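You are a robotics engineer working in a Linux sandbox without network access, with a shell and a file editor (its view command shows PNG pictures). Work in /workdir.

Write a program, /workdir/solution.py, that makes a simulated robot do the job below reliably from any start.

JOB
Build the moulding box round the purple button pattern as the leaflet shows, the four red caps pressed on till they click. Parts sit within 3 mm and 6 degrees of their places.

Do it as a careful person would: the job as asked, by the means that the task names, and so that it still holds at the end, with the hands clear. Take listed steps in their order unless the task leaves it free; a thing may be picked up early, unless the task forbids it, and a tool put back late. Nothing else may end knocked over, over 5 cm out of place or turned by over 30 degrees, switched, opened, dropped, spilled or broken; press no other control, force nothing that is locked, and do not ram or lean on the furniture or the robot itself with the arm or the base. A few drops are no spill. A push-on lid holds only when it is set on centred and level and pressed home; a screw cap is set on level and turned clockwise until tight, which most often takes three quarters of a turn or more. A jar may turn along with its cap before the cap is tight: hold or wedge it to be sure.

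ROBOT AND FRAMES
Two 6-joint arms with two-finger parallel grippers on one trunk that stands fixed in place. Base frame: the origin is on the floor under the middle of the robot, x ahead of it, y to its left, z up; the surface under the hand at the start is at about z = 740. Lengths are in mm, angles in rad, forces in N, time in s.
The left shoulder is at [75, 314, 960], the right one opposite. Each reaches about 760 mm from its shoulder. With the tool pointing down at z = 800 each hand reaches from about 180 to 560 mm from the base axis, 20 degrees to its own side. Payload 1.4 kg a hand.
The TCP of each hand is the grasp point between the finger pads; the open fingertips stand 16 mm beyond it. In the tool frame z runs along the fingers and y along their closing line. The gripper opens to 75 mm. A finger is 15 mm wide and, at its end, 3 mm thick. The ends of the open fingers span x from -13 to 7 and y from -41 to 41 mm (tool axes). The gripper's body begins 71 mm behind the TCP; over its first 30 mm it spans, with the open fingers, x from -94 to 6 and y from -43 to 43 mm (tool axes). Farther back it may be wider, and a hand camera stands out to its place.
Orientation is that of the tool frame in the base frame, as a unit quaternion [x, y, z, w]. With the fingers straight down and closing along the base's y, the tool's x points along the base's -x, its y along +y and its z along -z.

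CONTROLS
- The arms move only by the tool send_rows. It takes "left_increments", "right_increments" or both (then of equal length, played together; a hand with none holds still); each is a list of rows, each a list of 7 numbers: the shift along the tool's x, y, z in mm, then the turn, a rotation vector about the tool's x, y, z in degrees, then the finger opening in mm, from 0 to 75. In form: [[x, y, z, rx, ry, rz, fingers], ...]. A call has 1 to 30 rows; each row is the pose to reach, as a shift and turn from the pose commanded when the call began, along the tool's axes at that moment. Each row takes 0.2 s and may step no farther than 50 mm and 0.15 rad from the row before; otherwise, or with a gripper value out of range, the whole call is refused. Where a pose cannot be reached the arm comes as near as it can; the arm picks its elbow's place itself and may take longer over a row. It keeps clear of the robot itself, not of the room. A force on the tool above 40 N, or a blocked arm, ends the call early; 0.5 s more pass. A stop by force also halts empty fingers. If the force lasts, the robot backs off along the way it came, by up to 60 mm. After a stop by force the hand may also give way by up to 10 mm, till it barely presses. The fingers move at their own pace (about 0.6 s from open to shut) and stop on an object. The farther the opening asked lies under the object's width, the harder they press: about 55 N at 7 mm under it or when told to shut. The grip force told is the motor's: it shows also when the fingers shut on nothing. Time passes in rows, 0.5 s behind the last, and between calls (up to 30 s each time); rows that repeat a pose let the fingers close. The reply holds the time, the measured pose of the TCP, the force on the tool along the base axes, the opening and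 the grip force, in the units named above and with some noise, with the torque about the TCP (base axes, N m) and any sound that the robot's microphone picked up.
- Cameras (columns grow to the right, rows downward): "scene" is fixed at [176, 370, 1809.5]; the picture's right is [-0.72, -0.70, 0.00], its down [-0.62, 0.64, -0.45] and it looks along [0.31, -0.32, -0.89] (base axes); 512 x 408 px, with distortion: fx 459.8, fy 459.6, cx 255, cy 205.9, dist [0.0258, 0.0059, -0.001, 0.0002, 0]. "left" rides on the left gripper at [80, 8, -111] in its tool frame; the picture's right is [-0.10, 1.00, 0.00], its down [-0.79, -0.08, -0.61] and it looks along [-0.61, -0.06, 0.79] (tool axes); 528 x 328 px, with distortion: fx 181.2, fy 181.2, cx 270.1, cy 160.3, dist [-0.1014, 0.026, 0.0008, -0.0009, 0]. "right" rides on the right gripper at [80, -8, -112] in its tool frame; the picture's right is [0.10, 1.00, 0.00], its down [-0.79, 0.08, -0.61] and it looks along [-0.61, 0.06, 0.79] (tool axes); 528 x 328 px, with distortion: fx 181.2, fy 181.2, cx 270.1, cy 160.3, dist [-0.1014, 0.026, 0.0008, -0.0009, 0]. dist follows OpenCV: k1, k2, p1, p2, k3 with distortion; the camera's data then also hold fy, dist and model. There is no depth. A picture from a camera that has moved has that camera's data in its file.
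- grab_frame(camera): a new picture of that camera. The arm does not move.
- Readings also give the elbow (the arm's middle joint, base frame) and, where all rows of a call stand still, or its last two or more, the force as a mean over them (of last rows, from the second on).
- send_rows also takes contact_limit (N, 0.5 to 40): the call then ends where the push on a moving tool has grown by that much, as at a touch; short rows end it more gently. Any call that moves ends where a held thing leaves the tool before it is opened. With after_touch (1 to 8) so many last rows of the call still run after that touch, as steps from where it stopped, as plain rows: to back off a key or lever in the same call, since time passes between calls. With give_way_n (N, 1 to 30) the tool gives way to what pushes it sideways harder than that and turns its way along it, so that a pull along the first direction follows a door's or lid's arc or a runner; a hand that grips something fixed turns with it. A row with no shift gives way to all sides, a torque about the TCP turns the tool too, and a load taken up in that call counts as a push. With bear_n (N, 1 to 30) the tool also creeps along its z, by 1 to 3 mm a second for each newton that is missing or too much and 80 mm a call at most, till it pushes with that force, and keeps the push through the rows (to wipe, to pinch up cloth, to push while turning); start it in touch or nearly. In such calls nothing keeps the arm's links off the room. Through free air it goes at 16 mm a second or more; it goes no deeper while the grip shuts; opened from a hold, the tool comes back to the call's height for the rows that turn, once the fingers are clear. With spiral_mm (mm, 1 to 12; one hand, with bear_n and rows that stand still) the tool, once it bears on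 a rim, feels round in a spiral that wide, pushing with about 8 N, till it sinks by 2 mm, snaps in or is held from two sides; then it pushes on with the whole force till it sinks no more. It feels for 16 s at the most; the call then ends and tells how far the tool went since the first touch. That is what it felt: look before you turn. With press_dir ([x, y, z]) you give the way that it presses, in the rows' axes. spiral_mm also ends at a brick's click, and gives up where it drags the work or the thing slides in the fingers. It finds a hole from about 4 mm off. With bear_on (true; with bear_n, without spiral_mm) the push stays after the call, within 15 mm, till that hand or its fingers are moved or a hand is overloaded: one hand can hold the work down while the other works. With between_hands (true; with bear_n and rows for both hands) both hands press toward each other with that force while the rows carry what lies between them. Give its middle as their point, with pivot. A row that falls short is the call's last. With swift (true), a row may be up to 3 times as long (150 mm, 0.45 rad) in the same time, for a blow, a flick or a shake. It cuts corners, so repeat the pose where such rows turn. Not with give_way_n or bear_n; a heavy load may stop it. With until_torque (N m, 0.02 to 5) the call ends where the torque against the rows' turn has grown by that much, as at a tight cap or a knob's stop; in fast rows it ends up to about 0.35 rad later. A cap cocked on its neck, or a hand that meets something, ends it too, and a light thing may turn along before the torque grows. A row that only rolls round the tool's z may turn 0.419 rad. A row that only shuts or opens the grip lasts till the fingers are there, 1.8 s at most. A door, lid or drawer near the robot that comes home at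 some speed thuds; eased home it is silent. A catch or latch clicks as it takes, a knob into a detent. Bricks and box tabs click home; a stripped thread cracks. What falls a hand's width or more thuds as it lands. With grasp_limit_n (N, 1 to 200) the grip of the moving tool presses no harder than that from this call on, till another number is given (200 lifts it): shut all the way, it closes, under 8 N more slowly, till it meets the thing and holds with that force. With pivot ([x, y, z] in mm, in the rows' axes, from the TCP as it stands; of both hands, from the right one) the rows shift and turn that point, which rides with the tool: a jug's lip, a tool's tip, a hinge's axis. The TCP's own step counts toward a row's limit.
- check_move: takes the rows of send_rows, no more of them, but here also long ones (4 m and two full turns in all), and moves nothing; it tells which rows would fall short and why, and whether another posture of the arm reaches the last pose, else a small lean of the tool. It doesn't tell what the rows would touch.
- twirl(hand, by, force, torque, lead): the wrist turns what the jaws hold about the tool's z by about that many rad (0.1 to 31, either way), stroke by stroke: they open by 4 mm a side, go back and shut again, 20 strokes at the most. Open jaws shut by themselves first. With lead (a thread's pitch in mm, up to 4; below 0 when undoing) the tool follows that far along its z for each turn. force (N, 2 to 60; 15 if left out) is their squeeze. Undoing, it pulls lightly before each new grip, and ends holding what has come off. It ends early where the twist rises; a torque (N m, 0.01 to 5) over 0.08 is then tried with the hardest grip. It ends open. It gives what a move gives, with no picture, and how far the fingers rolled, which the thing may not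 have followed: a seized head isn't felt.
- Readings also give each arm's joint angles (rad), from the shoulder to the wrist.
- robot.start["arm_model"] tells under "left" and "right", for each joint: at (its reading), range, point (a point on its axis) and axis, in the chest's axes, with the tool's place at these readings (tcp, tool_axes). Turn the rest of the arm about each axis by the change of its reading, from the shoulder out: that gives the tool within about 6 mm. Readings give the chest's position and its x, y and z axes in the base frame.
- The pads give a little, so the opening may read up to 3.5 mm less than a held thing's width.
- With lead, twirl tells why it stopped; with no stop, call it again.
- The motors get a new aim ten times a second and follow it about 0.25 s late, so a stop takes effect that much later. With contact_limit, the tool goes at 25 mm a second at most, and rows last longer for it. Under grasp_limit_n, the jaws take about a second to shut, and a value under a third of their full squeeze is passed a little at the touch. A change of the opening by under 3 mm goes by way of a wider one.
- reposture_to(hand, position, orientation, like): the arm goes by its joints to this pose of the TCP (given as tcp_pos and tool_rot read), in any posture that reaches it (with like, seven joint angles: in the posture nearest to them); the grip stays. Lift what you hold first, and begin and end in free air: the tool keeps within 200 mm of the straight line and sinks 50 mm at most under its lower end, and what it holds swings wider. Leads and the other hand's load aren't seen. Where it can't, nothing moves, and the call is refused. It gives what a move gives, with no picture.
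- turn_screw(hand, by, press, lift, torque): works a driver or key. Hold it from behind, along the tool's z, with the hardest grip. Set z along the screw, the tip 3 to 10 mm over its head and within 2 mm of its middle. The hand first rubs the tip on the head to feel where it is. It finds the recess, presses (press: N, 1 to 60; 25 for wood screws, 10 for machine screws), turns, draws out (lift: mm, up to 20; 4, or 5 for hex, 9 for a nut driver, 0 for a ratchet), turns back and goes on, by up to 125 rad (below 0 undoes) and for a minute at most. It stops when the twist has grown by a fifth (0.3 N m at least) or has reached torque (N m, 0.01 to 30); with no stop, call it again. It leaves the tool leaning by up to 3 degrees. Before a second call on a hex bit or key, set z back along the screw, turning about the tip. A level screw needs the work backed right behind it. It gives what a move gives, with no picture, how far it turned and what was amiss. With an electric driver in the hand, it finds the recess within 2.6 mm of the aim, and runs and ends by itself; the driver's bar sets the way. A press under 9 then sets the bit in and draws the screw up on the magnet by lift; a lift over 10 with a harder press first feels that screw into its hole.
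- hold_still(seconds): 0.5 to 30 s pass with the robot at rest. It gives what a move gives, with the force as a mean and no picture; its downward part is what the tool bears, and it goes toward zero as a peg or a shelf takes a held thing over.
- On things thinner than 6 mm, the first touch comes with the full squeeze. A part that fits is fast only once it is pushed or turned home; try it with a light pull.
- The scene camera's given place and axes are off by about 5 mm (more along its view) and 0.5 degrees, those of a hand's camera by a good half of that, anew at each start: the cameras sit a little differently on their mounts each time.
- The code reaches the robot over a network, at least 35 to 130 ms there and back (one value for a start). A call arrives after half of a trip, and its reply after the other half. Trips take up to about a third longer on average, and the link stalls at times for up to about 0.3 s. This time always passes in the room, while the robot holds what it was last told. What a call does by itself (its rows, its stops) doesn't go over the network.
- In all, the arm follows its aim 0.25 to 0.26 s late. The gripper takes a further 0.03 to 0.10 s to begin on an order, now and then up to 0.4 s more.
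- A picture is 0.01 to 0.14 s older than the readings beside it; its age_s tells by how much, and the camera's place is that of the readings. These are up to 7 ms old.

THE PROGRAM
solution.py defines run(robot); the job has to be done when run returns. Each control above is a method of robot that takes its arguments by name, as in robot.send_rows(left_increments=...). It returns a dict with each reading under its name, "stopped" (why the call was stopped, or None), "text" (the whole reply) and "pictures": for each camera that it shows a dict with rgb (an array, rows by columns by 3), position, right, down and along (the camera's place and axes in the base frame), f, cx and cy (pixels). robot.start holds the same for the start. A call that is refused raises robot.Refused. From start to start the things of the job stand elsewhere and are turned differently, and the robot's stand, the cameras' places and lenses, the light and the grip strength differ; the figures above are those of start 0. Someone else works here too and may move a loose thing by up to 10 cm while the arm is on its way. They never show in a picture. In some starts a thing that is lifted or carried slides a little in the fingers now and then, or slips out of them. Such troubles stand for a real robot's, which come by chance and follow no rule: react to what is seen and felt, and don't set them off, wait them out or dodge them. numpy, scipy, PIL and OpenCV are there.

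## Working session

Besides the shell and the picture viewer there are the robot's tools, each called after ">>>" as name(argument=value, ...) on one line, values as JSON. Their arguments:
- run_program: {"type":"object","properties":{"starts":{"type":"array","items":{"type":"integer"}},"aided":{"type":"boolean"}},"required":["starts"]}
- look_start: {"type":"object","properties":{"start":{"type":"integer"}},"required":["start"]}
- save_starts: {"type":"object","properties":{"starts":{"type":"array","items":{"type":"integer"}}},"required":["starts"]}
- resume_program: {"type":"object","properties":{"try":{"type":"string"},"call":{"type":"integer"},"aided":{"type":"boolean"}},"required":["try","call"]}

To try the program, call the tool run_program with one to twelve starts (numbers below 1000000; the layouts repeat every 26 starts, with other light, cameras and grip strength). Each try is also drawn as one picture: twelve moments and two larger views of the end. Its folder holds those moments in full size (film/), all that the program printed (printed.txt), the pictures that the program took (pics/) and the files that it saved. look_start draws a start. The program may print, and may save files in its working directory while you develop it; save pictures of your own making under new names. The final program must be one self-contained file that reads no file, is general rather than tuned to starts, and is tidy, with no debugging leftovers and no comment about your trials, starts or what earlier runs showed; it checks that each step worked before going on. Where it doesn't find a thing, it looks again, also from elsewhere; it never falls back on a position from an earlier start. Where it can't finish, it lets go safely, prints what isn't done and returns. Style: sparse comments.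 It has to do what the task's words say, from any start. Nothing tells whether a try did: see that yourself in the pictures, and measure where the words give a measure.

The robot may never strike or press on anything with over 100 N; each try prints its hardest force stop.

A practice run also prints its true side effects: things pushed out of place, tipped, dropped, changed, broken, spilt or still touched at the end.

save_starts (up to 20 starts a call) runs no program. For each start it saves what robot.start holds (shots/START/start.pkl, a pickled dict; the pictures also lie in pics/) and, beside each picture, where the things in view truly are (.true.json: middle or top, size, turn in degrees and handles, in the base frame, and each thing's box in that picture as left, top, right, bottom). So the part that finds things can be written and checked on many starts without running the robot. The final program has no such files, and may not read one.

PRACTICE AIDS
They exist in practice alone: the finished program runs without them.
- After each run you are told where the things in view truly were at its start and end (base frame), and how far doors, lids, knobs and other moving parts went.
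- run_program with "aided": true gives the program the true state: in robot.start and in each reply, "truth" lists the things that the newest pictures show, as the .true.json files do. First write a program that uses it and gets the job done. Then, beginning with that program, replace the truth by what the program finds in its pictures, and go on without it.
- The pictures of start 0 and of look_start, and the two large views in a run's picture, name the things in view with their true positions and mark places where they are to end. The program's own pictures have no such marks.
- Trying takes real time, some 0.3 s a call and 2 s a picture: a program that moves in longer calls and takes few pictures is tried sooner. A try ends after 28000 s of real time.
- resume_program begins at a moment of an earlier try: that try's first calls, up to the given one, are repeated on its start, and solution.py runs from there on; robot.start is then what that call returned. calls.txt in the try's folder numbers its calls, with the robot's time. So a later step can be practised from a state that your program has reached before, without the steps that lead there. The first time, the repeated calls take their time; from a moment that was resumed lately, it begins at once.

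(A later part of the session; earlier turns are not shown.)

```bash
cd /workdir; cat src/5_bench.py src/7_cell.py
```

```text
# ---------------------------------------------------------------- the bench

class Part:
    def __init__(self, kind, pose=None):
        self.kind, self.pose, self.seat, self.relief = kind, pose, None, 0.0

    @property
    def middle(self):
        return apply(self.pose, self.kind.middle)

    def body(self, marked=False):
        return Body(self.kind.shape, self.pose, marked)


def varied(kind, pose, nudges):
    """The pose nudged about the part's middle in several ways."""
    motions = np.tile(np.eye(4), (len(nudges), 1, 1))
    middle = apply(pose, kind.middle)
    motions[:, :3, :3] = Rotation.from_rotvec(nudges[:, 3:]).as_matrix()
    motions[:, :3, 3] = middle + nudges[:, :3] - motions[:, :3, :3] @ middle
    return motions @ pose


def dropped(kind, poses, ground):
    poses = poses.copy()
    poses[..., 2, 3] += ground.lift(placed(poses, kind.points))
    return poses


def settled(kind, pose, ground):
    """The pose in which the part comes to rest if it may tip but not slide."""
    a = np.arange(16) * math.pi / 8
    tips = np.vstack([np.zeros(6), np.c_[np.zeros((16, 3)), np.cos(a), np.sin(a), 0 * a]])
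    for degrees in (5, 2, 0.7):
        for _ in range(9):
            options = dropped(kind, varied(kind, pose, tips * math.radians(degrees)), ground)
            best = np.argmin(options[:, 2, :3] @ kind.middle + options[:, 2, 3] + 0.01 * tips.any(1))
            pose = options[best]
            if best == 0:
                break
    up = pose[:3, np.abs(pose[2, :3]).argmax()]
    if angle(up, Z * up[2]) < 1.3:
        pose = dropped(kind, varied(kind, pose, np.r_[0, 0, 0, rotvec(swing(up, Z * up[2]))][None])[0], ground)
    return pose


def racked(kind, pose):
    """The pose squared up in the rack that the part stands in; None if it stands in none."""
    for x, spin in itertools.product(sum(RACKS.values(), ()), kind.spins) if kind.name in RACKS else ():
        rack = frame((x, np.clip(pose[1, 3], RACK_Y - 70, RACK_Y + 70), 0), turn(Z, 90)) @ spin
        if norm(gap(pose, rack)[:3]) < 5 and norm(gap(pose, rack)[3:]) < 0.2:
            return rack
    return None


def find_base(picture):
    """A rough frame of the base in the robot's, from the colours of the plate, the racked walls and the board."""
    light, board = picture.features[..., 0], picture.coloured("board")
    blue = np.clip((np.median(picture.warm) - picture.warm - 0.25) * 3, 0, 1)
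    white = np.clip((light - cv2.GaussianBlur(light, (0, 0), 25)) * 4, -1, 1)
    around = [(x, y, 0) for x in range(-180, 120, 30) for y in range(-350, 351, 50) if abs(x) > 100 or abs(y) > 110]
    clues = [(blue, 3.0, [(x, RACK_Y + y, 38) for x in sum(RACKS.values(), ()) for y in range(-40, 41, 16)]),
             (white, 1.0, [(x, y, PLATE) for x in range(-75, 76, 25) for y in range(-90, 91, 30)]),
             (-white, 0.7, [(x, y, 55) for x, y in POSTS]), (board, 1.0, around)]
    places = np.array(list(itertools.product(range(360, 760, 10), range(-300, 301, 10), [BENCH_LEVEL])))
    images = [cv2.GaussianBlur(image, (0, 0), 2) for image, _, _ in clues]
    options = []
    for degrees in range(-24, 25, 6):
        score = np.full(len(places), -abs(degrees) / 200)
        for image, (_, weight, points) in zip(images, clues):
            uv = picture.pixels(places[:, None] + np.array(points) @ turn(Z, degrees).T)
            score += weight * (sample(image, uv) * picture.inside(uv)).mean(1)
        options.append((score.max(), degrees, score.argmax()))
    _, degrees, best = max(options)
    return frame(places[best], turn(Z, degrees))


class Bench:
    """What is known of the things on the bench."""

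    def __init__(self):
        counts = {"pattern": 1, "cone": 2, "cap": 4, "bridge": 1, "pin": 1}
        self.parts = [Part(KINDS[name]) for name, count in counts.items() for _ in range(count)]
        self.parts += [Part(KINDS[name], frame((x, RACK_Y, 0), turn(Z, 90))) for name in RACKS for x in RACKS[name]]
        self.fixture = Ground([Body(BOARD), Body(BASE)])

    def standing(self, *skip):
        return [part for part in self.parts if part.pose is not None and part not in skip]

    def bodies(self, *skip):
        return [Body(BOARD), Body(BASE)] + [part.body() for part in self.standing(*skip)]

    def ground(self, *skip):
        return Ground([part.body() for part in self.standing(*skip)], self.fixture)

    def register(self, picture, spread, base_only=False):
        """Fit the picture's camera to the board and the base."""
        bodies = self.bodies()
        bodies[0].marked, bodies[1].marked = not base_only, True
        doubt = 180 * math.sqrt(spread[3:, 3:].trace() + spread[:3, :3].trace() / max(picture.pose[2, 3], 150) ** 2)
        doubt *= picture.focal[0] / 180
        searches = (WIDE, NARROW) if doubt > 6 else (NARROW,) if doubt > 2.5 else ()
        return Fit([(picture, bodies, picture.robot)], picture.pose[:3, 3], spread, (4, 3, 2)[not searches:], searches)

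    def white_balance(self, picture, before):
        """Gains that give the board its known colour, if enough of it shows."""
        uv = picture.grid(16).reshape(-1, 2)
        _, body, stuff, _ = cast(picture.pose[:3, 3], picture.rays(uv), self.bodies() + picture.robot)
        seen = sample(picture.raw, uv)[(body >= 0) & (stuff == STUFF.index("board"))]
        seen = seen[(seen.max(1) < 250) & (seen.min(1) > 25)]
        if len(seen) < 25:
            return before
        gains = np.array(COLOURS["board"]) / np.median(seen / seen.sum(1, keepdims=True), axis=0)
        return gains / gains.mean()

    def patches(self, part, place, pictures):
        others = self.bodies(part)
        return [Patch(p, part.kind, place, others) for p in pictures if p.inside(p.pixels(place), -10)]

    def shows(self, picture, part):
        """Shares of the part's silhouette in which the picture has its colour, and has not."""
        return sum((patch.tally(part.pose) for patch in self.patches(part, part.middle, [picture])), np.zeros(2))

    def blobs(self, picture, kind):
        """Pixels in the middle of spots of a part's colour that nothing known accounts for."""
        bodies = self.bodies() + picture.robot
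        mask = np.uint8(picture.coloured(kind.colour))
        if kind.colour == "grey":
            stuff, light = picture.stuff(bodies), picture.features[..., 0]
            dark = np.uint8(light < cv2.medianBlur(np.uint8(light * 36), 51) / 36 - 0.12)
            board, table = (cv2.erode(np.uint8(stuff == STUFF.index(s)), np.ones((7, 7))) for s in ("board", "table"))
            mask = cv2.morphologyEx(mask & (board | table & dark), cv2.MORPH_OPEN, np.ones((3, 3)))
        _, labels, stats, _ = cv2.connectedComponentsWithStats(mask)
        for label in 1 + np.argsort(-stats[1:, 4])[:40]:
            uv = RNG.permutation(np.argwhere(labels == label))[:50, ::-1].astype(float)
            eye, rays = picture.pose[:3, 3], picture.rays(uv)
            depth, body, stuff, _ = cast(eye, rays, bodies)
            new = (body >= 0) & ~np.isin(stuff, [STUFF.index(s) for s in (kind.colour, "paper", "finger")])
            if new.mean() > 0.3:
                behind = np.median(eye + rays[new] * depth[new, None], axis=0)
                area = stats[label, 4] * new.mean() / np.linalg.norm(picture.slopes(behind), 2) ** 2
                if area > 0.2 * kind.radius ** 2 and behind[0] < 300 and abs(behind[1]) < 600:
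                    yield uv[new].mean(0), min(max(behind[2], 0), PLATE)

    def guess(self, part, picture, uv, level, pictures):
        """The resting pose near a spot that best matches the silhouettes in all pictures."""
        kind, ground = part.kind, self.ground(part)
        options = []
        for rest in kind.rests:
            height = -((kind.points - kind.middle) @ rest[2]).min()
            place = picture.on_level(uv, level + height)
            patches = self.patches(part, place, pictures)
            spins = [0] if kind.round and abs(rest[2, 2]) > 0.9 else range(0, 360 if kind.round else 180, 15)
            poses = np.array([frame(place, turn(Z, a) @ rest) @ frame(-kind.middle) for a in spins])
            for rounds in range(7):
                poses = dropped(kind, poses, ground)
                poses = poses[np.argsort(-sum(patch.scores(poses) for patch in patches))[:3]]
                if rounds in (2, 4):
                    poses = np.array([settled(kind, pose, ground) for pose in poses])
                sigma = np.array([1, 1, 0, 0, 0, 0.7 / kind.radius]) * kind.radius / 3 * 0.6 ** rounds
                poses = np.vstack([varied(kind, pose, np.vstack([np.zeros(6), RNG.normal(size=(14, 6)) * sigma]))
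                                   for pose in poses])
            pose = settled(kind, poses[0], ground)
            tallies = np.array([patch.tally(pose) for patch in patches])
            score = sum(patch.scores(pose[None])[0] for patch in patches) * (1.08 if rest[2, 2] > 0.9 else 1)
            if tallies[:, 0].max() > 0.2 and tallies[:, 0].sum() > 2.5 * tallies[:, 1].sum():
                options.append((score, len(options), pose))
        return max(options)[2] if options else None

    def discover(self, pictures):
        """Look in these pictures for the parts whose places aren't known."""
        for picture, kind in itertools.product(pictures, KINDS.values()):
            missing = [part for part in self.parts if part.kind is kind and part.pose is None]
            for uv, level in self.blobs(picture, kind) if missing else ():
                pose = self.guess(missing[0], picture, uv, level, pictures)
                if pose is not None:
                    part = missing.pop(0)
                    part.pose, part.relief = pose, 0.0
                    note('found', kind.name, part.middle, angle(pose[:3, 2], Z))  #dbg
                    if not missing:
                        break

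    def measure(self, part, pictures, spread, searches=()):
        """Fit the part's edges; its pose is taken over if they agree."""
        views = [(p, [part.body(True)], self.bodies(part) + p.robot) for p in pictures]
        fit = Fit(views, part.middle, spread, (4, 3, 2), searches)
        if fit.quality > 0.5:
            part.pose = fit.motion @ part.pose
        return fit

    def measure_resting(self, part, pictures, doubt):
        """Fit a loose part in a pose in which it can rest, and tell how well its edges agree."""
        searches, rack = (WIDE, NARROW)[doubt < 3:], racked(part.kind, part.pose)
        if rack is not None:
            part.pose = rack
            return self.measure(part, pictures, spread_of((0.8, 1.5 * doubt, 0.3), (0.3, 1, 0.6)), searches).quality
        fit = self.measure(part, pictures, spread_of((doubt, doubt, 0.6), (2, 2, 2 * doubt)), searches)
        rest = settled(part.kind, part.pose, self.ground(part))
        if fit.quality > 0.5 and angle(rest[:3, 2], part.pose[:3, 2]) < 5 and abs(rest[2, 3] - part.pose[2, 3]) < 3:
            part.pose, level = rest, np.abs(rest[2, :3]).max() > 0.9999
            fit = self.measure(part, pictures, spread_of((2, 2, 0.15 if level else 0.6), (0.3, 0.3, 3) if level else 2))
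        return fit.quality

    def read_relief(self, part, picture):
        """Turn the pattern end for end if its relief says so."""
        if part.kind.name == "pattern" and part.pose[2, 2] > 0.8:
            part.relief += relief_evidence(picture, part.pose)
            note('relief', part.relief)  #dbg
            if part.relief < 0:
                part.pose, part.relief = part.pose @ frame(R=turn(Z, 180)), -part.relief

    def locate(self, part, pictures, doubt=5.0):
        """Measure a part that lies within some millimetres of where it is thought to. False if it doesn't show there."""
        before, results = part.pose, [(0.6, 0, None)]
        while len(results) < 4 and max(results)[0] < 0.8:
            part.pose = before
            results.append((self.measure_resting(part, pictures, doubt), len(results), part.pose))
            note('locate', part.kind.name, results[-1][0], deg(gap(part.pose, before)), part.middle, angle(part.pose[:3, 2], Z))  #dbg
        pose = max(results)[2]
        part.pose = before if pose is None else pose
        if pose is not None:
            self.read_relief(part, pictures[-1])
        return pose is not None

    def review(self, picture):
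        """Check the loose parts against a new picture, and look in it for those that have been moved."""
        for part in self.standing():
            if part.seat is None:
                pro, con = self.shows(picture, part)
                if con > 0.4 and con > 2 * pro:
                    note('gone', part.kind.name, part.middle, pro, con)  #dbg
                    part.pose = None
        self.discover([picture])


# ---------------------------------------------------------------- looking round

class Cell:
    """The robot at its bench."""

    SURVEY = {"left": [(-20, 40), (30, 245), (-150, 130), (-120, 310)],
              "right": [(-20, -40), (70, -290), (-150, -120), (-130, -330)]}

    def __init__(self, robot):
        self.robot, self.bench = robot, Bench()
        self.arms = [Arm(robot, side) for side in SIDES]
        self.scene_pose, self.scene_balance = None, np.ones(3)

    def other(self, arm):
        return self.arms[arm is self.arms[0]]

    def home(self, arm):
        """A posture beside the bench, out of the other arm's and the scene camera's way."""
        sign = 1 if arm.side == "left" else -1
        return arm.kin.solve(frame((215, sign * 520, 975), tool_down(sign * 35)))

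    def park(self, arm):
        if norm(arm.q - self.home(arm)) > 0.15:
            arm.travel(arm.tool(self.home(arm)), self.bench.ground())
        arm.synced = False  # a stop of the other arm would reset this one's command too

    def move(self, arm, pose, width=None):
        self.park(self.other(arm))
        return arm.travel(pose, self.bench.ground(), width)

    def overview(self):
        """A picture from the scene camera, fitted to the bench."""
        picture = Picture(self.robot.grab_frame(camera="scene")["pictures"]["scene"], self.scene_balance)
        if self.scene_pose is not None:
            picture.pose = self.scene_pose
            picture.robot = [body for arm in self.arms for body in arm.bodies(True)]
        return picture

    def orient(self):
        """Find the base in the scene camera's picture, else in the hands'."""
        for arm in self.arms:
            arm.follow(np.linspace(arm.q, self.home(arm), 10)[1:])
            arm.repose(self.home(arm))
        scene = self.overview()
        for picture in itertools.chain([scene], map(self.glance, self.arms)):
            picture.pose = inverse(find_base(picture)) @ picture.read
            swivel = np.r_[np.cross(Z, picture.pose[:3, 3]), Z] * 0.05
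            spread = spread_of((10, 10, 6), 0.5 if picture is scene else 4) + np.outer(swivel, swivel)
            fit = self.bench.register(picture, spread)
            if fit.quality > 0.45:
                picture.pose = inverse(fit.motion) @ picture.pose
                break
        else:
            raise Trouble("the base was not found")
        stand = picture.pose @ inverse(picture.read)
        for arm in self.arms:
            arm.calibration.stand = stand.copy()
        self.scene_pose = scene.pose = stand @ scene.read
        self.scene_balance = self.bench.white_balance(scene, self.scene_balance)

    def glance(self, arm):
        """A hand camera's picture of the bench from high up, before anything is known."""
        sign = 1 if arm.side == "left" else -1
        arm.follow(np.linspace(arm.q, arm.kin.solve(frame((400, sign * 190, 1030), tool_down(-sign * 15, 30))), 16)[1:])
        return arm.shoot()

    def look(self, arm, base_only=False, touching=False):
        """A picture from the hand, fitted to the bench. With the hand free it also improves the arm's calibration."""
        picture = arm.shoot()
        picture.pose, spread = arm.calibration.expect(arm.q, arm.way)
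        picture.robot = arm.bodies()
        fit = self.bench.register(picture, spread + touching * spread_of(1.2, 0.5), base_only)
        picture.fitted = fit.quality > 0.55 and fit.count > 30
        if not picture.fitted:
            note('  unfitted', fit.quality, fit.count)  #dbg
            fit = self.bench.register(picture, spread + spread_of(4, 1.5))
            picture.fitted = fit.quality > 0.65 and fit.count > 50
            arm.calibration.spread[-6:, -6:] += spread_of(4, 1.5) * (picture.fitted and not touching)
        if picture.fitted:
            correction = inverse(fit.motion)
            if not touching:
                arm.calibration.update(gap(correction @ picture.pose, picture.pose), fit.spread)
            picture.pose, picture.robot = correction @ picture.pose, [body.moved(correction) for body in picture.robot]
            arm.balance = self.bench.white_balance(picture, arm.balance)
            picture.rebalance(arm.balance)
        picture.tool = picture.pose @ inverse(arm.mount)
        note('look', arm.side, 'q', fit.quality, fit.count, deg(fit.nudge), 'sd', deg(np.sqrt(fit.spread.diagonal()))); keep(picture, arm, self.bench)  #dbg
        return picture

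    def vantage(self, arm, target, distance, *skip):
        """A pose from which the hand's camera sees the target past the fingers."""
        ground, shoulder = self.bench.ground(), apply(arm.calibration.stand, arm.kin.base)
        choices = np.array(list(itertools.product(range(-60, 61, 20), range(-10, 51, 10), (1, 1.25, 1.6))))
        sight = unit([-0.33, 0, 0.94])
        poses = np.array([frame(target, tool_down(heading(target - shoulder) + off, lean))
                          @ frame(-arm.mount[:3, 3] - sight * distance * far) for off, lean, far in choices])
        slack = arm.kin.slack(arm.rough_joints(poses))
        points = placed(poses, arm.points())
        room = ground.clearance(points).min(1)
        cost = np.abs(choices - [0, 10, 1]) @ [0.01, 0.02, 2] + np.maximum(0.3 - slack, 0) * 10 + (24 - room) / 4
        cost += 100 * ((slack < 0.12) | (room < 12) | (apply(inverse(arm.calibration.stand), points)[..., 0].min(1) < 120))
        eyes = (poses @ arm.mount)[:, :3, 3]
        line = target + (eyes - target)[:, None] * np.linspace(0.05, 0.6, 40)[:, None]
        cost += 5 * (self.bench.ground(*skip).clearance(line).min(1) < 2)
        return poses[cost.argmin()] if cost.min() < 100 else None

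    def view(self, arm, target, distance, *skip, width=None):
        """A fitted picture of a place, or None."""
        pose = self.vantage(arm, np.array(target, float), distance, *skip)
        if pose is None:
            return None
        self.move(arm, pose, width)
        picture = self.look(arm)
        return picture if picture.fitted else None

    def survey(self):
        """Calibrate both arms and find the loose parts."""
        pictures = []
        for arm in self.arms:
            for target, width in zip(self.SURVEY[arm.side], (75, 40, 8, 24)):
                picture = self.view(arm, (*target, 10), 300, width=width)
                if picture:
                    arm.fit_fingers(picture, self.bench.bodies())
                    pictures.append(picture)
        self.park(self.arms[1])
        self.bench.discover(pictures + [self.overview()])

    def views(self, place=None):
        """Pictures of a place, then of the whole bench from above and from ever nearer."""
        for arm in sorted(self.arms, key=lambda a: norm(apply(a.calibration.stand, a.kin.base) - place)) if place is not None else ():
            yield self.view(arm, np.r_[place[:2] + RNG.normal(size=2) * 8, 10], 200, width=75)
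        for arm in self.arms:
            self.park(arm)
        yield self.overview()
        for distance, arm in itertools.product((280, 220, 180), self.arms):
            for target in self.SURVEY[arm.side]:
                yield self.view(arm, np.r_[target + RNG.normal(size=2) * 40, 10], distance, width=75)

    def search(self, part, place=None):
        """Look for a missing part until it shows."""
        for picture in filter(None, self.views(place)):
            self.bench.discover([picture])
            if part.pose is not None:
                return
```

```bash
cd /workdir; cat src/6_arm.py
```

```text
# ---------------------------------------------------------------- the arms

FLEX = np.array([0, 1.1, 1.1, 7, 7, 7]) / 1000
GIVE = 1 / np.array([80, 80, 80, 10, 10, 10]) + FLEX
LINK = Shape([box((-50, 50), (-55, 55), (-45, 300), "finger", marked=False)])
WRIST = Shape([box((-110, 10), (-50, 50), (-290, -170), "finger", marked=False)] + HAND_CAMERA)


class Calibration:
    """Kalman filter for where an arm's camera truly is at given joint readings."""

    def __init__(self, kin, stand, lens):
        self.kin, self.stand, self.lens = kin, stand, lens
        self.offset, self.sag, self.local = np.zeros(6), FLEX.copy(), np.zeros(6)
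        self.play = np.array([-3, -2, -0.5, -1, -2, -1]) / 1000
        self.drift = spread_of(0.5, 0.1).diagonal()
        joints = np.r_[[10, 15, 20, 45, 25, 40], FLEX * 300, [0.8] * 6] / 1000
        self.spread = np.diag(np.r_[spread_of(10, 0.8).diagonal(), spread_of(3, 0.3).diagonal(), joints ** 2, self.drift])
        self.seen_at = np.zeros(6)

    @property
    def usual(self):
        """The joints' errors under a usual load."""
        return self.offset + self.sag * [0, 7.5, 4.2, 0.4, 0, 0]

    def memory(self, q):
        return math.exp(-norm(q - self.seen_at) ** 2 / 0.3 ** 2)

    def angles(self, q, way):
        return q + self.offset + self.sag * self.kin.loads(q) + self.play * way

    def camera(self, q, way):
        return nudged(self.stand @ self.kin.pose(self.angles(q, way)) @ self.lens, self.local * self.memory(q))

    def expect(self, q, way):
        """The camera's pose with its covariance, as the prior for a new picture."""
        keep = self.memory(q)
        self.local, self.seen_at = self.local * keep, q
        self.spread[-6:] *= keep
        self.spread[:, -6:] *= keep
        self.spread[-6:, -6:] += np.diag(self.drift) * (1.04 - keep ** 2)
        self.spread[:6, :6] += spread_of((0.08, 0.08, 0), (0, 0, 0.005))
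        pose = self.camera(q, way)
        T, points, axes = self.kin.chain(self.angles(q, way))
        T, points, axes = self.stand @ T, apply(self.stand, points), axes @ self.stand[:3, :3].T
        J = np.vstack([np.cross(axes, pose[:3, 3] - points).T, axes.T])
        rigid = [np.block([[np.eye(3), skew(at - pose[:3, 3])], [np.zeros((3, 3)), np.eye(3)]])
                 for at in (points[0], T[:3, 3])]
        self.design = np.hstack([rigid[0], rigid[1] @ twice(T[:3, :3]), J, J * self.kin.loads(q), J * way, np.eye(6)])
        return pose, self.design @ self.spread @ self.design.T

    def update(self, nudge, spread):
        prior = self.design @ self.spread @ self.design.T
        gain = np.linalg.solve(prior, self.design @ self.spread).T
        self.spread -= gain @ (prior - spread) @ gain.T
        stand, lens, offset, sag, play, local = (gain @ nudge).reshape(6, 6)
        self.stand = pivoted(apply(self.stand, self.kin.base), stand) @ self.stand
        self.lens = pivoted(np.zeros(3), lens) @ self.lens
        self.offset, self.sag = self.offset + offset, self.sag + sag
        self.play, self.local = self.play + play, self.local + local


class Trouble(Exception):
    pass


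class Dropped(Exception):
    pass


class Arm:
    """One arm, moved joint by joint with its friction allowed for. Poses are true ones, in the base's frame."""

    def __init__(self, robot, side):
        self.robot, self.side, self.reply = robot, side, robot.start
        self.kin = Kinematics(robot.start["arm_model"][side], robot.start["chest position"])
        self.q = self.kin.joints_of(robot.start, side)
        self.command, self.synced, self.way = self.q.copy(), False, np.zeros(6)
        self.lags = np.array([[-7, -9, -19, -21, -17, -15], [7, 14, 13, 21, 17, 15]]) / 1000
        self.kicks = np.array([[-3, -5, -1, -15, -10, -6], [3, 5, 1, 15, 10, 6]]) / 1000
        self.width, self.snapped, self.barred = 75.0, False, []
        self.read_mount = inverse(self.kin.pose(self.q)) @ Picture(robot.start["pictures"][side]).read
        self.mount, self.mount_spread = self.read_mount.copy(), spread_of(3, 0.3)
        self.calibration = Calibration(self.kin, np.eye(4), self.read_mount.copy())
        self.balance = np.ones(3)
        self.held, self.in_hand, self.anchor, self.held_width = None, None, None, 0.0

    @property
    def opening(self):
        return self.reply[self.side + "_width"]

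    def tool(self, q=None):
        return self.calibration.camera(self.q if q is None else q, self.way) @ inverse(self.mount)

    def rough_joints(self, poses, least_bend=0.0):
        c = self.calibration
        return self.kin.solve(inverse(c.stand) @ poses @ self.mount @ inverse(c.lens), least_bend) - c.usual

    def joints(self, pose):
        """The readings at which the tool has this pose, or comes nearest to it."""
        q, c = self.rough_joints(pose, 0.2), self.calibration
        for _ in range(2):
            error = gap(self.tool(q), c.stand @ self.kin.pose(q + c.usual) @ c.lens @ inverse(self.mount))
            q = self.rough_joints(nudged(pose, -error), 0.2)
        return np.clip(q, self.kin.low + 0.05, self.kin.high - 0.05)

    def bodies(self, links=False):
        """The hand as its own camera sees it, or the whole arm."""
        tool = self.tool()
        bodies = [Body(hand_shape(round(2 * self.opening)), tool)]
        if self.held:
            bodies.append(Body(self.held.kind.shape, tool @ self.in_hand))
        if links:
            joints = apply(self.calibration.stand, self.kin.chain(self.q)[1])
            bodies += [Body(LINK, frame(a, swing(Z, b - a))) for a, b in zip(joints[1:3], joints[2:4])]
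            bodies.append(Body(WRIST, tool))
        return bodies

    def points(self, width=None):
        points = hand_points(round(max(self.opening, self.width) if width is None else width))[0]
        return np.vstack([points, apply(self.in_hand, self.held.kind.points)]) if self.held else points

    def lag(self, way, q=None):
        """How far the command must lead joints that go up (1) or down (-1), or hold still (0)."""
        load = self.kin.loads(self.q if q is None else q)[1]
        band = self.lags + np.outer([-0.0033, 0.0018], np.eye(6)[1]) * load
        return band.mean(0) + way * (band[1] - band[0]) / 2

    def take(self, reply):
        before, self.reply, self.q = self.q, reply, self.kin.joints_of(reply, self.side)
        self.way = np.clip(self.way + (self.q - before) / 0.003, -1, 1)
        self.listen(reply)

    def listen(self, reply):
        self.snapped |= any(line.startswith("heard") and "snap" in line for line in reply["text"].splitlines())
        return reply

    def repose(self, q):
        """Go to a posture by its absolute pose, which also makes the commanded pose known."""
        T = self.kin.pose(q)
        try:
            self.take(self.robot.reposture_to(hand=self.side, position=T[:3, 3].tolist(), like=np.insert(q, 2, 0).tolist(),
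                                              orientation=Rotation.from_matrix(T[:3, :3]).as_quat().tolist()))
        except self.robot.Refused:
            return
        self.command, self.synced = (self.q.copy(), False) if self.reply["stopped"] else (q, True)

    def send(self, commands, width=None, gently=False):
        """Play joint commands as rows. False if the robot cut them short."""
        self.width = self.width if width is None else float(np.clip(width, 0, 75))
        rows, done = [], True
        for a, b in zip([self.command, *commands], commands):
            step = gap(self.kin.pose(b), self.kin.pose(a))
            count = max(math.ceil(max(norm(step[:3]) / 44, norm(step[3:]) / 0.13)), 1)
            rows += list(np.linspace(a, b, count + 1)[1:])
        while rows and done:
            start, batch, rows = inverse(self.kin.pose(self.command)), rows[:30], rows[30:]
            steps = [start @ self.kin.pose(q) for q in batch]
            increments = [[*T[:3, 3].tolist(), *np.degrees(rotvec(T[:3, :3])).tolist(), self.width] for T in steps]
            self.take(self.robot.send_rows(**{self.side + "_increments": increments}, **({"give_way_n": 30} if gently else {})))
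            done = not self.reply["stopped"] and "out of reach" not in self.reply["text"]
            self.command, self.synced = (batch[-1], self.synced) if done else (self.q.copy(), False)
        if not done:
            self.repose(self.q + self.lag(0))
        if self.held and self.opening < 2:
            raise Dropped
        return done

    def follow(self, path, width=None, gently=False, rest=False):
        """Move along joint angles, each command leading by the friction of the way that its joint goes."""
        at, way, run, commands = self.q.copy(), np.zeros(6), np.zeros(6), []
        for q in path:
            step = q - at
            moving = (np.abs(step) > 0.003) | (step * way > 0)
            run = np.where(step * way > 0, run, 0) + np.abs(step) * moving
            at, way = np.where(moving, q, at), np.where(moving, np.sign(step), way)
            commands.append(at + self.lag(way, at))
        done = self.send(commands + commands[-1:] + [at + self.lag(0, at)] * rest, width, gently)
        self.way = np.where(way != 0, way, self.way)
        if done and not rest:
            self.learn(way * (run > 0.015), 0.25)
        return done

    def rest(self, width=None):
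        """Take the drive out of the joints, so that nothing springs when the fingers open or shut."""
        self.send([self.q + self.lag(0)], gently=True)
        if width is not None:
            self.send([self.command], width)

    def kick(self, change):
        """Move joints by a few milliradians with short pulses past their friction."""
        q, wanted = self.q, np.abs(change) > 0.0008
        row, gain = (change > 0).astype(int), np.array([0.9, 0.8, 0.8, 0.55, 0.45, 0.5])
        pulse = np.where(wanted, q + self.lag(np.sign(change)) + self.kicks[row, range(6)] + change / gain, q + self.lag(0))
        lead = [np.r_[pulse[:3], (q + self.lag(0))[3:]]] * int(wanted[:3].any())
        self.send(lead + [pulse, q + change + self.lag(0)], gently=True)
        short = np.clip((change - (self.q - q)) / gain, -0.006, 0.006)
        self.kicks[row, range(6)] += 0.25 * short * (wanted & (np.abs(change) < 0.012))
        note('kick', change * 1000, (self.q - q) * 1000)  #dbg

    def slopes(self, point):
        """How a point on the tool shifts, and the tool turns, with each joint."""
        stand = self.calibration.stand
        _, points, axes = self.kin.chain(self.calibration.angles(self.q, self.way))
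        axes = axes @ stand[:3, :3].T
        return np.vstack([np.cross(axes, apply(self.tool(), point) - apply(stand, points)).T, axes.T])

    def errors(self, goal, point, tolerance, above=None):
        """How far the tool is from a pose in shares of the tolerance, and how each joint changes that.

        With above, the tool is to wait that much higher, where the shoulder alone can bring it to the pose.
        """
        J, error = self.slopes(point), gap(goal @ frame(point), self.tool() @ frame(point))
        scale = np.diag(1 / tolerance)
        if above is not None:
            arc = J[:, 1] / J[2, 1]
            error, scale = error + arc * above, scale @ (np.eye(6) - np.outer(arc - np.eye(6)[2], np.eye(6)[2]))
        return scale @ error, scale @ J

    def settle(self, goal, point, tolerance, above=None, tries=8):
        """Bring the tool within the tolerance of a pose, with the wrist alone where that will do."""
        for _ in range(tries):
            error, J = self.errors(goal, point, tolerance, above)
            note('settle', error * tolerance * [1, 1, 1, 57, 57, 57])  #dbg
            if np.abs(error).max() < 1:
                return True
            for joints in ([3, 4, 5], [2, 3, 4, 5], [1, 3, 4, 5], [0, 3, 4, 5], [1, 2, 3, 4, 5], range(6)):
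                change, some = np.zeros(6), J[:, joints]
                change[joints] = np.linalg.solve(some.T @ some + np.eye(len(joints)) / 0.06 ** 2, some.T @ error)
                if np.abs(error - J @ change).max() < 0.7:
                    break
            if np.abs(change).max() > 0.022:
                self.follow([self.q + change * share for share in (0.6, 1)], gently=True, rest=True)
            else:
                self.kick(change)
        return False

    def plunge(self, point, depth):
        """Let a point on the tool down by the shoulder alone, so that the other joints keep their aim."""
        step = np.eye(6)[1] * -depth / self.slopes(point)[2, 1]
        self.follow([self.q + step * share for share in (0.3, 0.55, 0.8, 1)], gently=True)

    def wiggle(self, point, drive):
        """Bear down by the shoulder while the wrist shakes off its friction, so that a chamfer can guide the part."""
        base = self.q + self.lag(np.eye(6)[1]) + np.eye(6)[1] * -drive / self.slopes(point)[2, 1]
        swing = np.array([0, 0, 0, 44, 35, 27]) / 1000
        signs = [(1, 1, 1), (-1, 1, -1), (-1, -1, 1), (1, -1, -1), (1, 1, -1), (1, -1, 1), (-1, -1, -1), (-1, 1, 1), (0, 0, 0)]
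        self.send([base + swing * np.r_[0, 0, 0, s] for s in signs], gently=True)

    def lower(self, goal, beyond=0.0, pace=4.0):
        """Go straight down to a pose, and aim some millimetres beyond it."""
        heights = np.arange(-beyond, self.tool()[2, 3] - goal[2, 3] - pace / 2, pace)[::-1]
        return self.follow([self.joints(shifted(goal, h * Z)) for h in heights if h > -beyond] +
                           [self.joints(shifted(goal, -beyond * Z))], gently=True)

    def press(self, point, forces):
        """Push down at a point on the tool with these forces in turn."""
        q, give = self.q, GIVE * (self.slopes(point)[2] / -1000)
        push = [q + self.lag(np.sign(give) * np.minimum(np.abs(give) * force / 0.02, 1)) + give * force for force in forces]
        self.send(push + push[-1:])
        note('press', forces[-1], (self.q - q) * 1000, self.reply[self.side + '_contact_force'])  #dbg

    def learn(self, way, gain):
        excess = np.clip(self.command - self.q - self.lag(way), -0.012, 0.012)
        self.lags[(way > 0).astype(int), range(6)] += gain * excess * (way != 0)

    def column(self, pose, rise):
        """Joint angles from a pose straight up, in growing steps."""
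        count = math.ceil(math.sqrt(rise / 1.6))
        return [self.joints(shifted(pose, rise * (k / count) ** 1.6 * Z)) for k in range(1, count + 1)]

    def travel(self, goal, ground, width=None):
        """Go straight up, across at a height that clears everything, and straight down."""
        ends, points = (self.tool(), goal), self.points()
        if width is not None:
            points = np.vstack([points, self.points(width)])
        floors = [apply(T, points)[:, 2].min() for T in ends]
        sweep = np.linalg.norm(apply(ends[0], points) - apply(ends[1], points), axis=1).max()
        options = []
        for level in np.arange(max(min(floors), 90) if sweep > 90 else min(floors), max(*floors, 220) + 13, 12):
            rises = [max(level - floor, 0) for floor in floors]
            a, b = (self.joints(shifted(T, rise * Z)) for T, rise in zip(ends, rises))
            across = np.linspace(a, b, 2 + int(sweep / 20))
            room = ground.clearance(placed(np.array([self.tool(q) for q in across]), points)).min()
            options.append((-room + level / 100, rises, a, b))
            if room >= min(4 + sweep / 4, 22):
                options = options[-1:]
                break
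        _, rises, a, b = min(options, key=lambda option: option[0])
        count = math.ceil(max(sweep / 32, np.abs(b - a).max() / 0.08, 1))
        across = [a + (b - a) * (1 - math.cos(math.pi * k / count)) / 2 for k in range(1, count + 1)]
        down = self.column(goal, rises[1])[::-1][1:] + [self.joints(goal)]
        up = self.column(ends[0], rises[0])
        if not self.synced:
            if up:
                self.follow(up)
            self.repose(a + self.lag(0))
            up = []
        return self.follow(up + across + down, width)

    def shoot(self):
        picture = Picture(self.listen(self.robot.grab_frame(camera=self.side))["pictures"][self.side], self.balance)
        self.q = self.kin.refine(self.q, picture.read @ inverse(self.read_mount))
        return picture

    def fit_fingers(self, picture, bodies):
        """Refine where the camera sits on the hand from the fingers' outline."""
        tool = self.tool()
        R, doubtful = twice(tool[:3, :3]), self.mount_spread[0, 0] > 1
        fingers, picture.robot = Body(picture.robot[0].shape, tool, True), []
        fit = Fit([(picture, [fingers], bodies)], tool[:3, 3], R @ self.mount_spread @ R.T, (4, 3, 2),
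                  (NARROW,) * int(doubtful))
        if fit.quality > 0.6 and fit.count > 40:
            self.mount, self.mount_spread = inverse(fit.motion @ tool) @ picture.pose, R.T @ fit.spread @ R
        picture.robot = self.bodies()
```

```bash
cd /workdir; cat src/8_plan.py
```

```text
# ---------------------------------------------------------------- planning

BULK = np.array([(0, 0, 0), (-94, 0, -65), (95, 0, -100), (-41, -85, -166), (-41, 85, -166), (-125, 0, -166)], float)


def rocked(tools, pivots, ways):
    """Each tool pose raised, turned across and about its closing line and twisted, in each way: ways x poses."""
    closing = tools[..., :3, 1]
    rises, rolls, pitches, twists = (np.reshape(column, (-1,) + (1,) * closing.ndim) for column in np.transpose(ways))
    vectors = np.radians(rolls * unit(np.cross(Z, closing)) + pitches * closing)
    R = Rotation.from_rotvec((twists * Z + 0 * closing).reshape(-1, 3), True) * Rotation.from_rotvec(vectors.reshape(-1, 3))
    R = R.as_matrix().reshape(vectors.shape + (3,))
    motions = np.zeros(vectors.shape[:-1] + (4, 4))
    motions[..., :3, :3], motions[..., 3, 3] = R, 1
    motions[..., :3, 3] = pivots - (R @ pivots[..., None])[..., 0] + rises * Z
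    return motions @ tools


def reach_cost(arm, tools, rise, leniency=0.0, fussy=0.3):
    """What speaks against these tool poses and those just above them; infinite out of reach."""
    cost = np.full(tools.shape[:-2], np.inf)
    usable = (tools[..., 2, 2] < -0.3) & (np.abs(tools[..., 2, 1]) < 0.45)
    low = tools[usable]
    high = low.copy()
    high[:, 2, 3] += np.broadcast_to(rise, usable.shape)[usable]
    q = arm.rough_joints(low)
    slack = np.minimum(arm.kin.slack(q), arm.kin.slack(arm.rough_joints(high)) + 0.02) + leniency
    cost[usable] = np.where(slack > 0.08, (np.maximum(0.22 - slack, 0) / 0.07) ** 2, np.inf) + 3 * (1 + low[:, 2, 2])
    cost[usable] += fussy * (np.maximum(1.15 - q[:, 2], 0) / 0.25) ** 2
    ahead = placed(inverse(arm.calibration.stand) @ low, BULK)[..., 0].min(1) - 165
    cost[usable] += np.where(ahead > -65, np.maximum(-ahead, 0) / 6, np.inf)
    for pose, penalty in arm.barred:
        near = np.linalg.norm(placed(low, BULK) - apply(pose, BULK), axis=-1).max(1) < 45
        cost[usable] += np.where(near, penalty, 0)
    return cost


def tightness(room):
    return np.where(room > 0, 2.5 * np.exp(-np.abs(room) / 1.5), np.inf)


def room_cost(arm, tools, opening, ground, leniency=0.0):
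    points, needed = hand_points(round(opening))
    points = placed(tools, points)
    near_robot = (apply(inverse(arm.calibration.stand), points)[..., 0] < 130) & (points[..., 2] < 50)
    return tightness((np.where(near_robot, -9, ground.clearance(points)) - needed).min(-1) + leniency)


def sight_cost(arm, tools, ground):
    """What speaks against poses at which something stands between the camera and the fingertips."""
    line = PINCH + (arm.mount[:3, 3] - PINCH) * np.linspace(0.15, 0.75, 12)[:, None]
    return 3 * np.clip(1 - ground.clearance(placed(tools, line)).min(-1) / 8, 0, 1.5)


def cheapest(arm, tools, cost, openings, ground, leniency=0.0):
    """Of several tool poses for each grasp (ways x grasps), the best one that has room, and its cost."""
    tools, cost = tools.reshape(-1, len(openings), 4, 4), cost.reshape(-1, len(openings))
    finite = np.isfinite(cost)
    tried = finite & (cost.argsort(0).argsort(0) < 2000 // max(finite.any(0).sum(), 1) + 3)
    total = np.full(cost.shape, np.inf)
    for opening in np.unique(openings):
        some = tried & (openings == opening)
        total[some] = cost[some] + room_cost(arm, tools[some], opening, ground, leniency)
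    total[tried] += sight_cost(arm, tools[tried], ground)
    return tools[total.argmin(0), np.arange(len(openings))], total.min(0)


def takings(arm, part, ground, twists=(0,)):
    """For each grasp, the tool pose that takes the part where it lies, and the cost.

    With a twist the jaws, wide open, stand across the part at that angle and turn it as they shut.
    """
    kind = part.kind
    grasps, widths, costs = kind.grasps
    tools = (part.pose @ kind.spins[:None if kind.round else 1])[:, None] @ grasps
    ways = np.array(list(itertools.product([0], [0] if kind.round else np.linspace(-1, 1, 9) * kind.rock, [0], twists)))
    tools = rocked(tools, tools[..., :3, :3] @ PINCH + tools[..., :3, 3], ways)
    aslant = 3 * (ways[:, 1] / kind.rock) ** 2 + np.abs(ways) @ [0, 1 / 8, 0, 1 / 15]
    cost = reach_cost(arm, tools, 25) + aslant[:, None, None] + 4 * tools[..., 2, 1] ** 2 + costs
    if any(twists):
        return cheapest(arm, tools, cost, 0 * widths + 75, Ground([part.body()], ground))
    return cheapest(arm, tools, cost, widths + 7, ground)


def seatings(arm, kind, seat, grasps, widths, ground, leniency=0.0):
    """For each grasp, the tool pose at which the part is let go in its seat, and the cost."""
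    ways, costs = kind.lets * [1.0, 1, 1, 0], kind.lets[:, 3, None, None]
    ways[:, 0] += np.abs(kind.points[:, 1]).max() * np.sin(np.radians(np.hypot(ways[:, 1], ways[:, 2])))
    tools = rocked((seat @ kind.spins)[:, None] @ grasps, seat[:3, 3], ways)
    cost = reach_cost(arm, tools, (kind.entry + 5 - kind.lets[:, 0])[:, None, None], leniency / 30, 1.0)
    return cheapest(arm, tools, 1.5 * cost + costs, widths + 4, ground, leniency)


def set_downs(kind, ground):
    """Poses in which a part can be left to wait, their costs, and for each the poses that it then counts as."""
    spots = np.array(list(itertools.product(range(-170, 101, 15), range(-340, 341, 15), [0])))
    around = np.array([turn(Z, a) @ X * r for a in range(0, 360, 12) for r in np.linspace(0, kind.radius + 12, 9)])
    near, far = (ground.height.ravel()[ground.cells(spots[:, None] + around * s)] for s in (1, 1 + 45 / kind.radius))
    crowding, chosen = (far > 10).mean(1), []
    for i in np.argsort(crowding + RNG.random(len(spots)) / 50):
        if np.abs(near[i]).max() < 0.5 and all(norm(spots[i] - spots[k]) > 55 for k in chosen):
            chosen.append(i)
    flat = Ground([Body(Shape([box((-99, 99), (-99, 99), (TABLE, 0), "board")]))])
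    rests = [(np.eye(4), {"pin": 4, "short wall": 2, "notched wall": 2}.get(kind.name, 0))]
    if kind.round:
        rests.append((settled(kind, frame(R=turn(Y, 90)) @ frame(-kind.middle), flat), 2))
    if kind.round and kind.name != "pin":
        rests += [(dropped(kind, frame(R=turn(Y, tilt)), flat), 1.5) for tilt in (-14, 14)]
    options = []
    for i in chosen[:20]:
        upright = len(options) + np.arange(24)
        for (pose, cost), yaw in itertools.product(rests, range(0, 360, 15)):
            alike = upright if kind.round and pose[2, 2] > 0.9 else np.full(24, len(options))
            options.append((frame(spots[i], turn(Z, yaw)) @ pose, cost + 6 * crowding[i], alike))
    for x, y in itertools.product(sum(RACKS.values(), ()), range(RACK_Y - 60, RACK_Y + 61, 15)):
        pose = frame((x, y, 0), turn(Z, 90))
        if kind.name in RACKS and ground.lift(apply(pose, kind.points)) < 0.5:
            options.append((pose, abs(y - RACK_Y) / 60, np.full(24, len(options))))
    if not options:
        raise Trouble(f"there is no room to set the {kind.name} down")
    return tuple(map(np.array, zip(*options)))


class Route:
    """The cheapest way to bring a part to its seat, with set-downs for a new grasp or the other arm if need be.

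    With no seat, any set-down that keeps clear of the given points will do.
    """

    HOP = 6.0

    def __init__(self, arms, part, ground, seat=None, keep_clear=np.zeros((0, 3))):
        self.arms, self.part, self.kind, self.ground = arms, part, part.kind, ground
        self.seat, self.keep_clear = seat, keep_clear
        grasps, widths, _ = self.kind.grasps
        self.direct = np.array([np.inf * widths if seat is None else seatings(arm, self.kind, seat, grasps, widths, ground)[1]
                                for arm in arms])

    def stops(self):
        """The set-down poses, the cost of going on from each, and the cost of going on with each arm and grasp."""
        kind, (grasps, widths, grip_costs) = self.kind, self.kind.grasps
        poses, base, alike = set_downs(kind, self.ground)
        table = np.full((len(self.arms), len(poses), len(grasps)), np.inf)
        hands = [hand_points(round(width + 7)) for width in widths]
        for up in np.unique(poses[:, 2].round(3), axis=0):
            floor = tightness(np.array([(points @ (up @ g)[:3] + up @ g[:, 3] - needed).min()
                                        for g, (points, needed) in zip(grasps, hands)]))
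            rows, columns = np.flatnonzero((poses[:, 2].round(3) == up).all(1)), np.flatnonzero(np.isfinite(floor))
            for k, arm in enumerate(self.arms):
                table[k][np.ix_(rows, columns)] = reach_cost(arm, poses[rows, None] @ grasps[columns], 25) + floor[columns]
        if self.seat is None:
            clear = [(kind.shape.clearance(apply(inverse(pose), self.keep_clear), 9) > 7).all() for pose in poses]
            onward = np.where(clear, base, np.inf)
            return poses, onward, (table + onward[:, None]).min(1)
        holding = self.direct
        for _ in range(3):
            onward = (table + (holding + grip_costs)[:, None]).min((0, 2))[alike].min(1) + base + self.HOP
            holding = np.minimum(self.direct, (table + onward[:, None]).min(1))
        return poses, onward, holding

    def first_grasp(self, ground=None):
        """(cost, arm, tool pose, index of the grasp) with which to begin."""
        tools, costs = map(np.array, zip(*[takings(arm, self.part, ground or self.ground) for arm in self.arms]))
        if self.kind.name == "bridge" and (costs + self.direct).min() > 5:
            for k, arm in enumerate(self.arms):
                others, twisted = takings(arm, self.part, ground or self.ground, (-40, -20, 20, 40))
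                tools[k][twisted < costs[k]], costs[k] = others[twisted < costs[k]], np.minimum(costs[k], twisted)
        total = costs + self.direct
        if total.min() > costs.min() + self.HOP + 2:
            total = costs + self.stops[2]
        k, grasp = np.unravel_index(total.argmin(), total.shape)
        return total[k, grasp], self.arms[k], tools[k, grasp], grasp

    def release(self, arm, grasp, width):
        """(tool pose, whether that is the seat) for the part as it is held; None if there is no place for it."""
        best = (np.inf, None, False)
        if self.seat is not None:
            tools, costs = seatings(arm, self.kind, self.seat, grasp[None], np.array([width]), self.ground, 1.0)
            best = (costs[0], tools[0], True)
        if best[0] > self.HOP + 4:
            poses, onward, _ = self.stops
            tools = poses @ grasp
            cost = reach_cost(arm, tools, 25, 0.03) + onward
            some = np.argsort(cost)[:300]
            cost = cost[some] + room_cost(arm, tools[some], width + 7, self.ground, 1.0)
            if cost.min() < best[0] - 2:
                best = (cost.min(), tools[some[cost.argmin()]], False)
        return best[1:] if np.isfinite(best[0]) else None


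def next_route(arms, bench, parts, seat):
    """The route to take next toward filling the seat: that of one of the parts, or of another that is in its way."""
    options = []
    for part in parts:
        route = Route(arms, part, bench.ground(part), seat)
        options.append((route.first_grasp()[0], len(options), route))
    for _, _, route in options[:] if min(options)[0] > 9 else ():
        part = route.part
        near = [p for p in bench.standing(part) if p.seat is None and norm(p.middle - part.middle) < 130 + p.kind.radius]
        near = sorted(near, key=lambda p: norm(p.middle - part.middle) - p.kind.radius)[:4]
        for group in [*itertools.combinations(near, 1), *itertools.combinations(near[:3], 2)]:
            if Route.HOP * len(group) + 2 > min(options)[0]:
                break
            cost, _, tool, grasp = route.first_grasp(bench.ground(part, *group))
            if cost + Route.HOP * len(group) < min(options)[0]:
                hand = apply(tool, hand_points(round(part.kind.grasps[1][grasp] + 10))[0])
                for other in group:
                    aside = Route(arms, other, bench.ground(other), None, hand)
                    options.append((cost + Route.HOP * len(group) + aside.first_grasp()[0] / 2, len(options), aside))
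    return min(options)[2] if np.isfinite(min(options)[0]) else None
```

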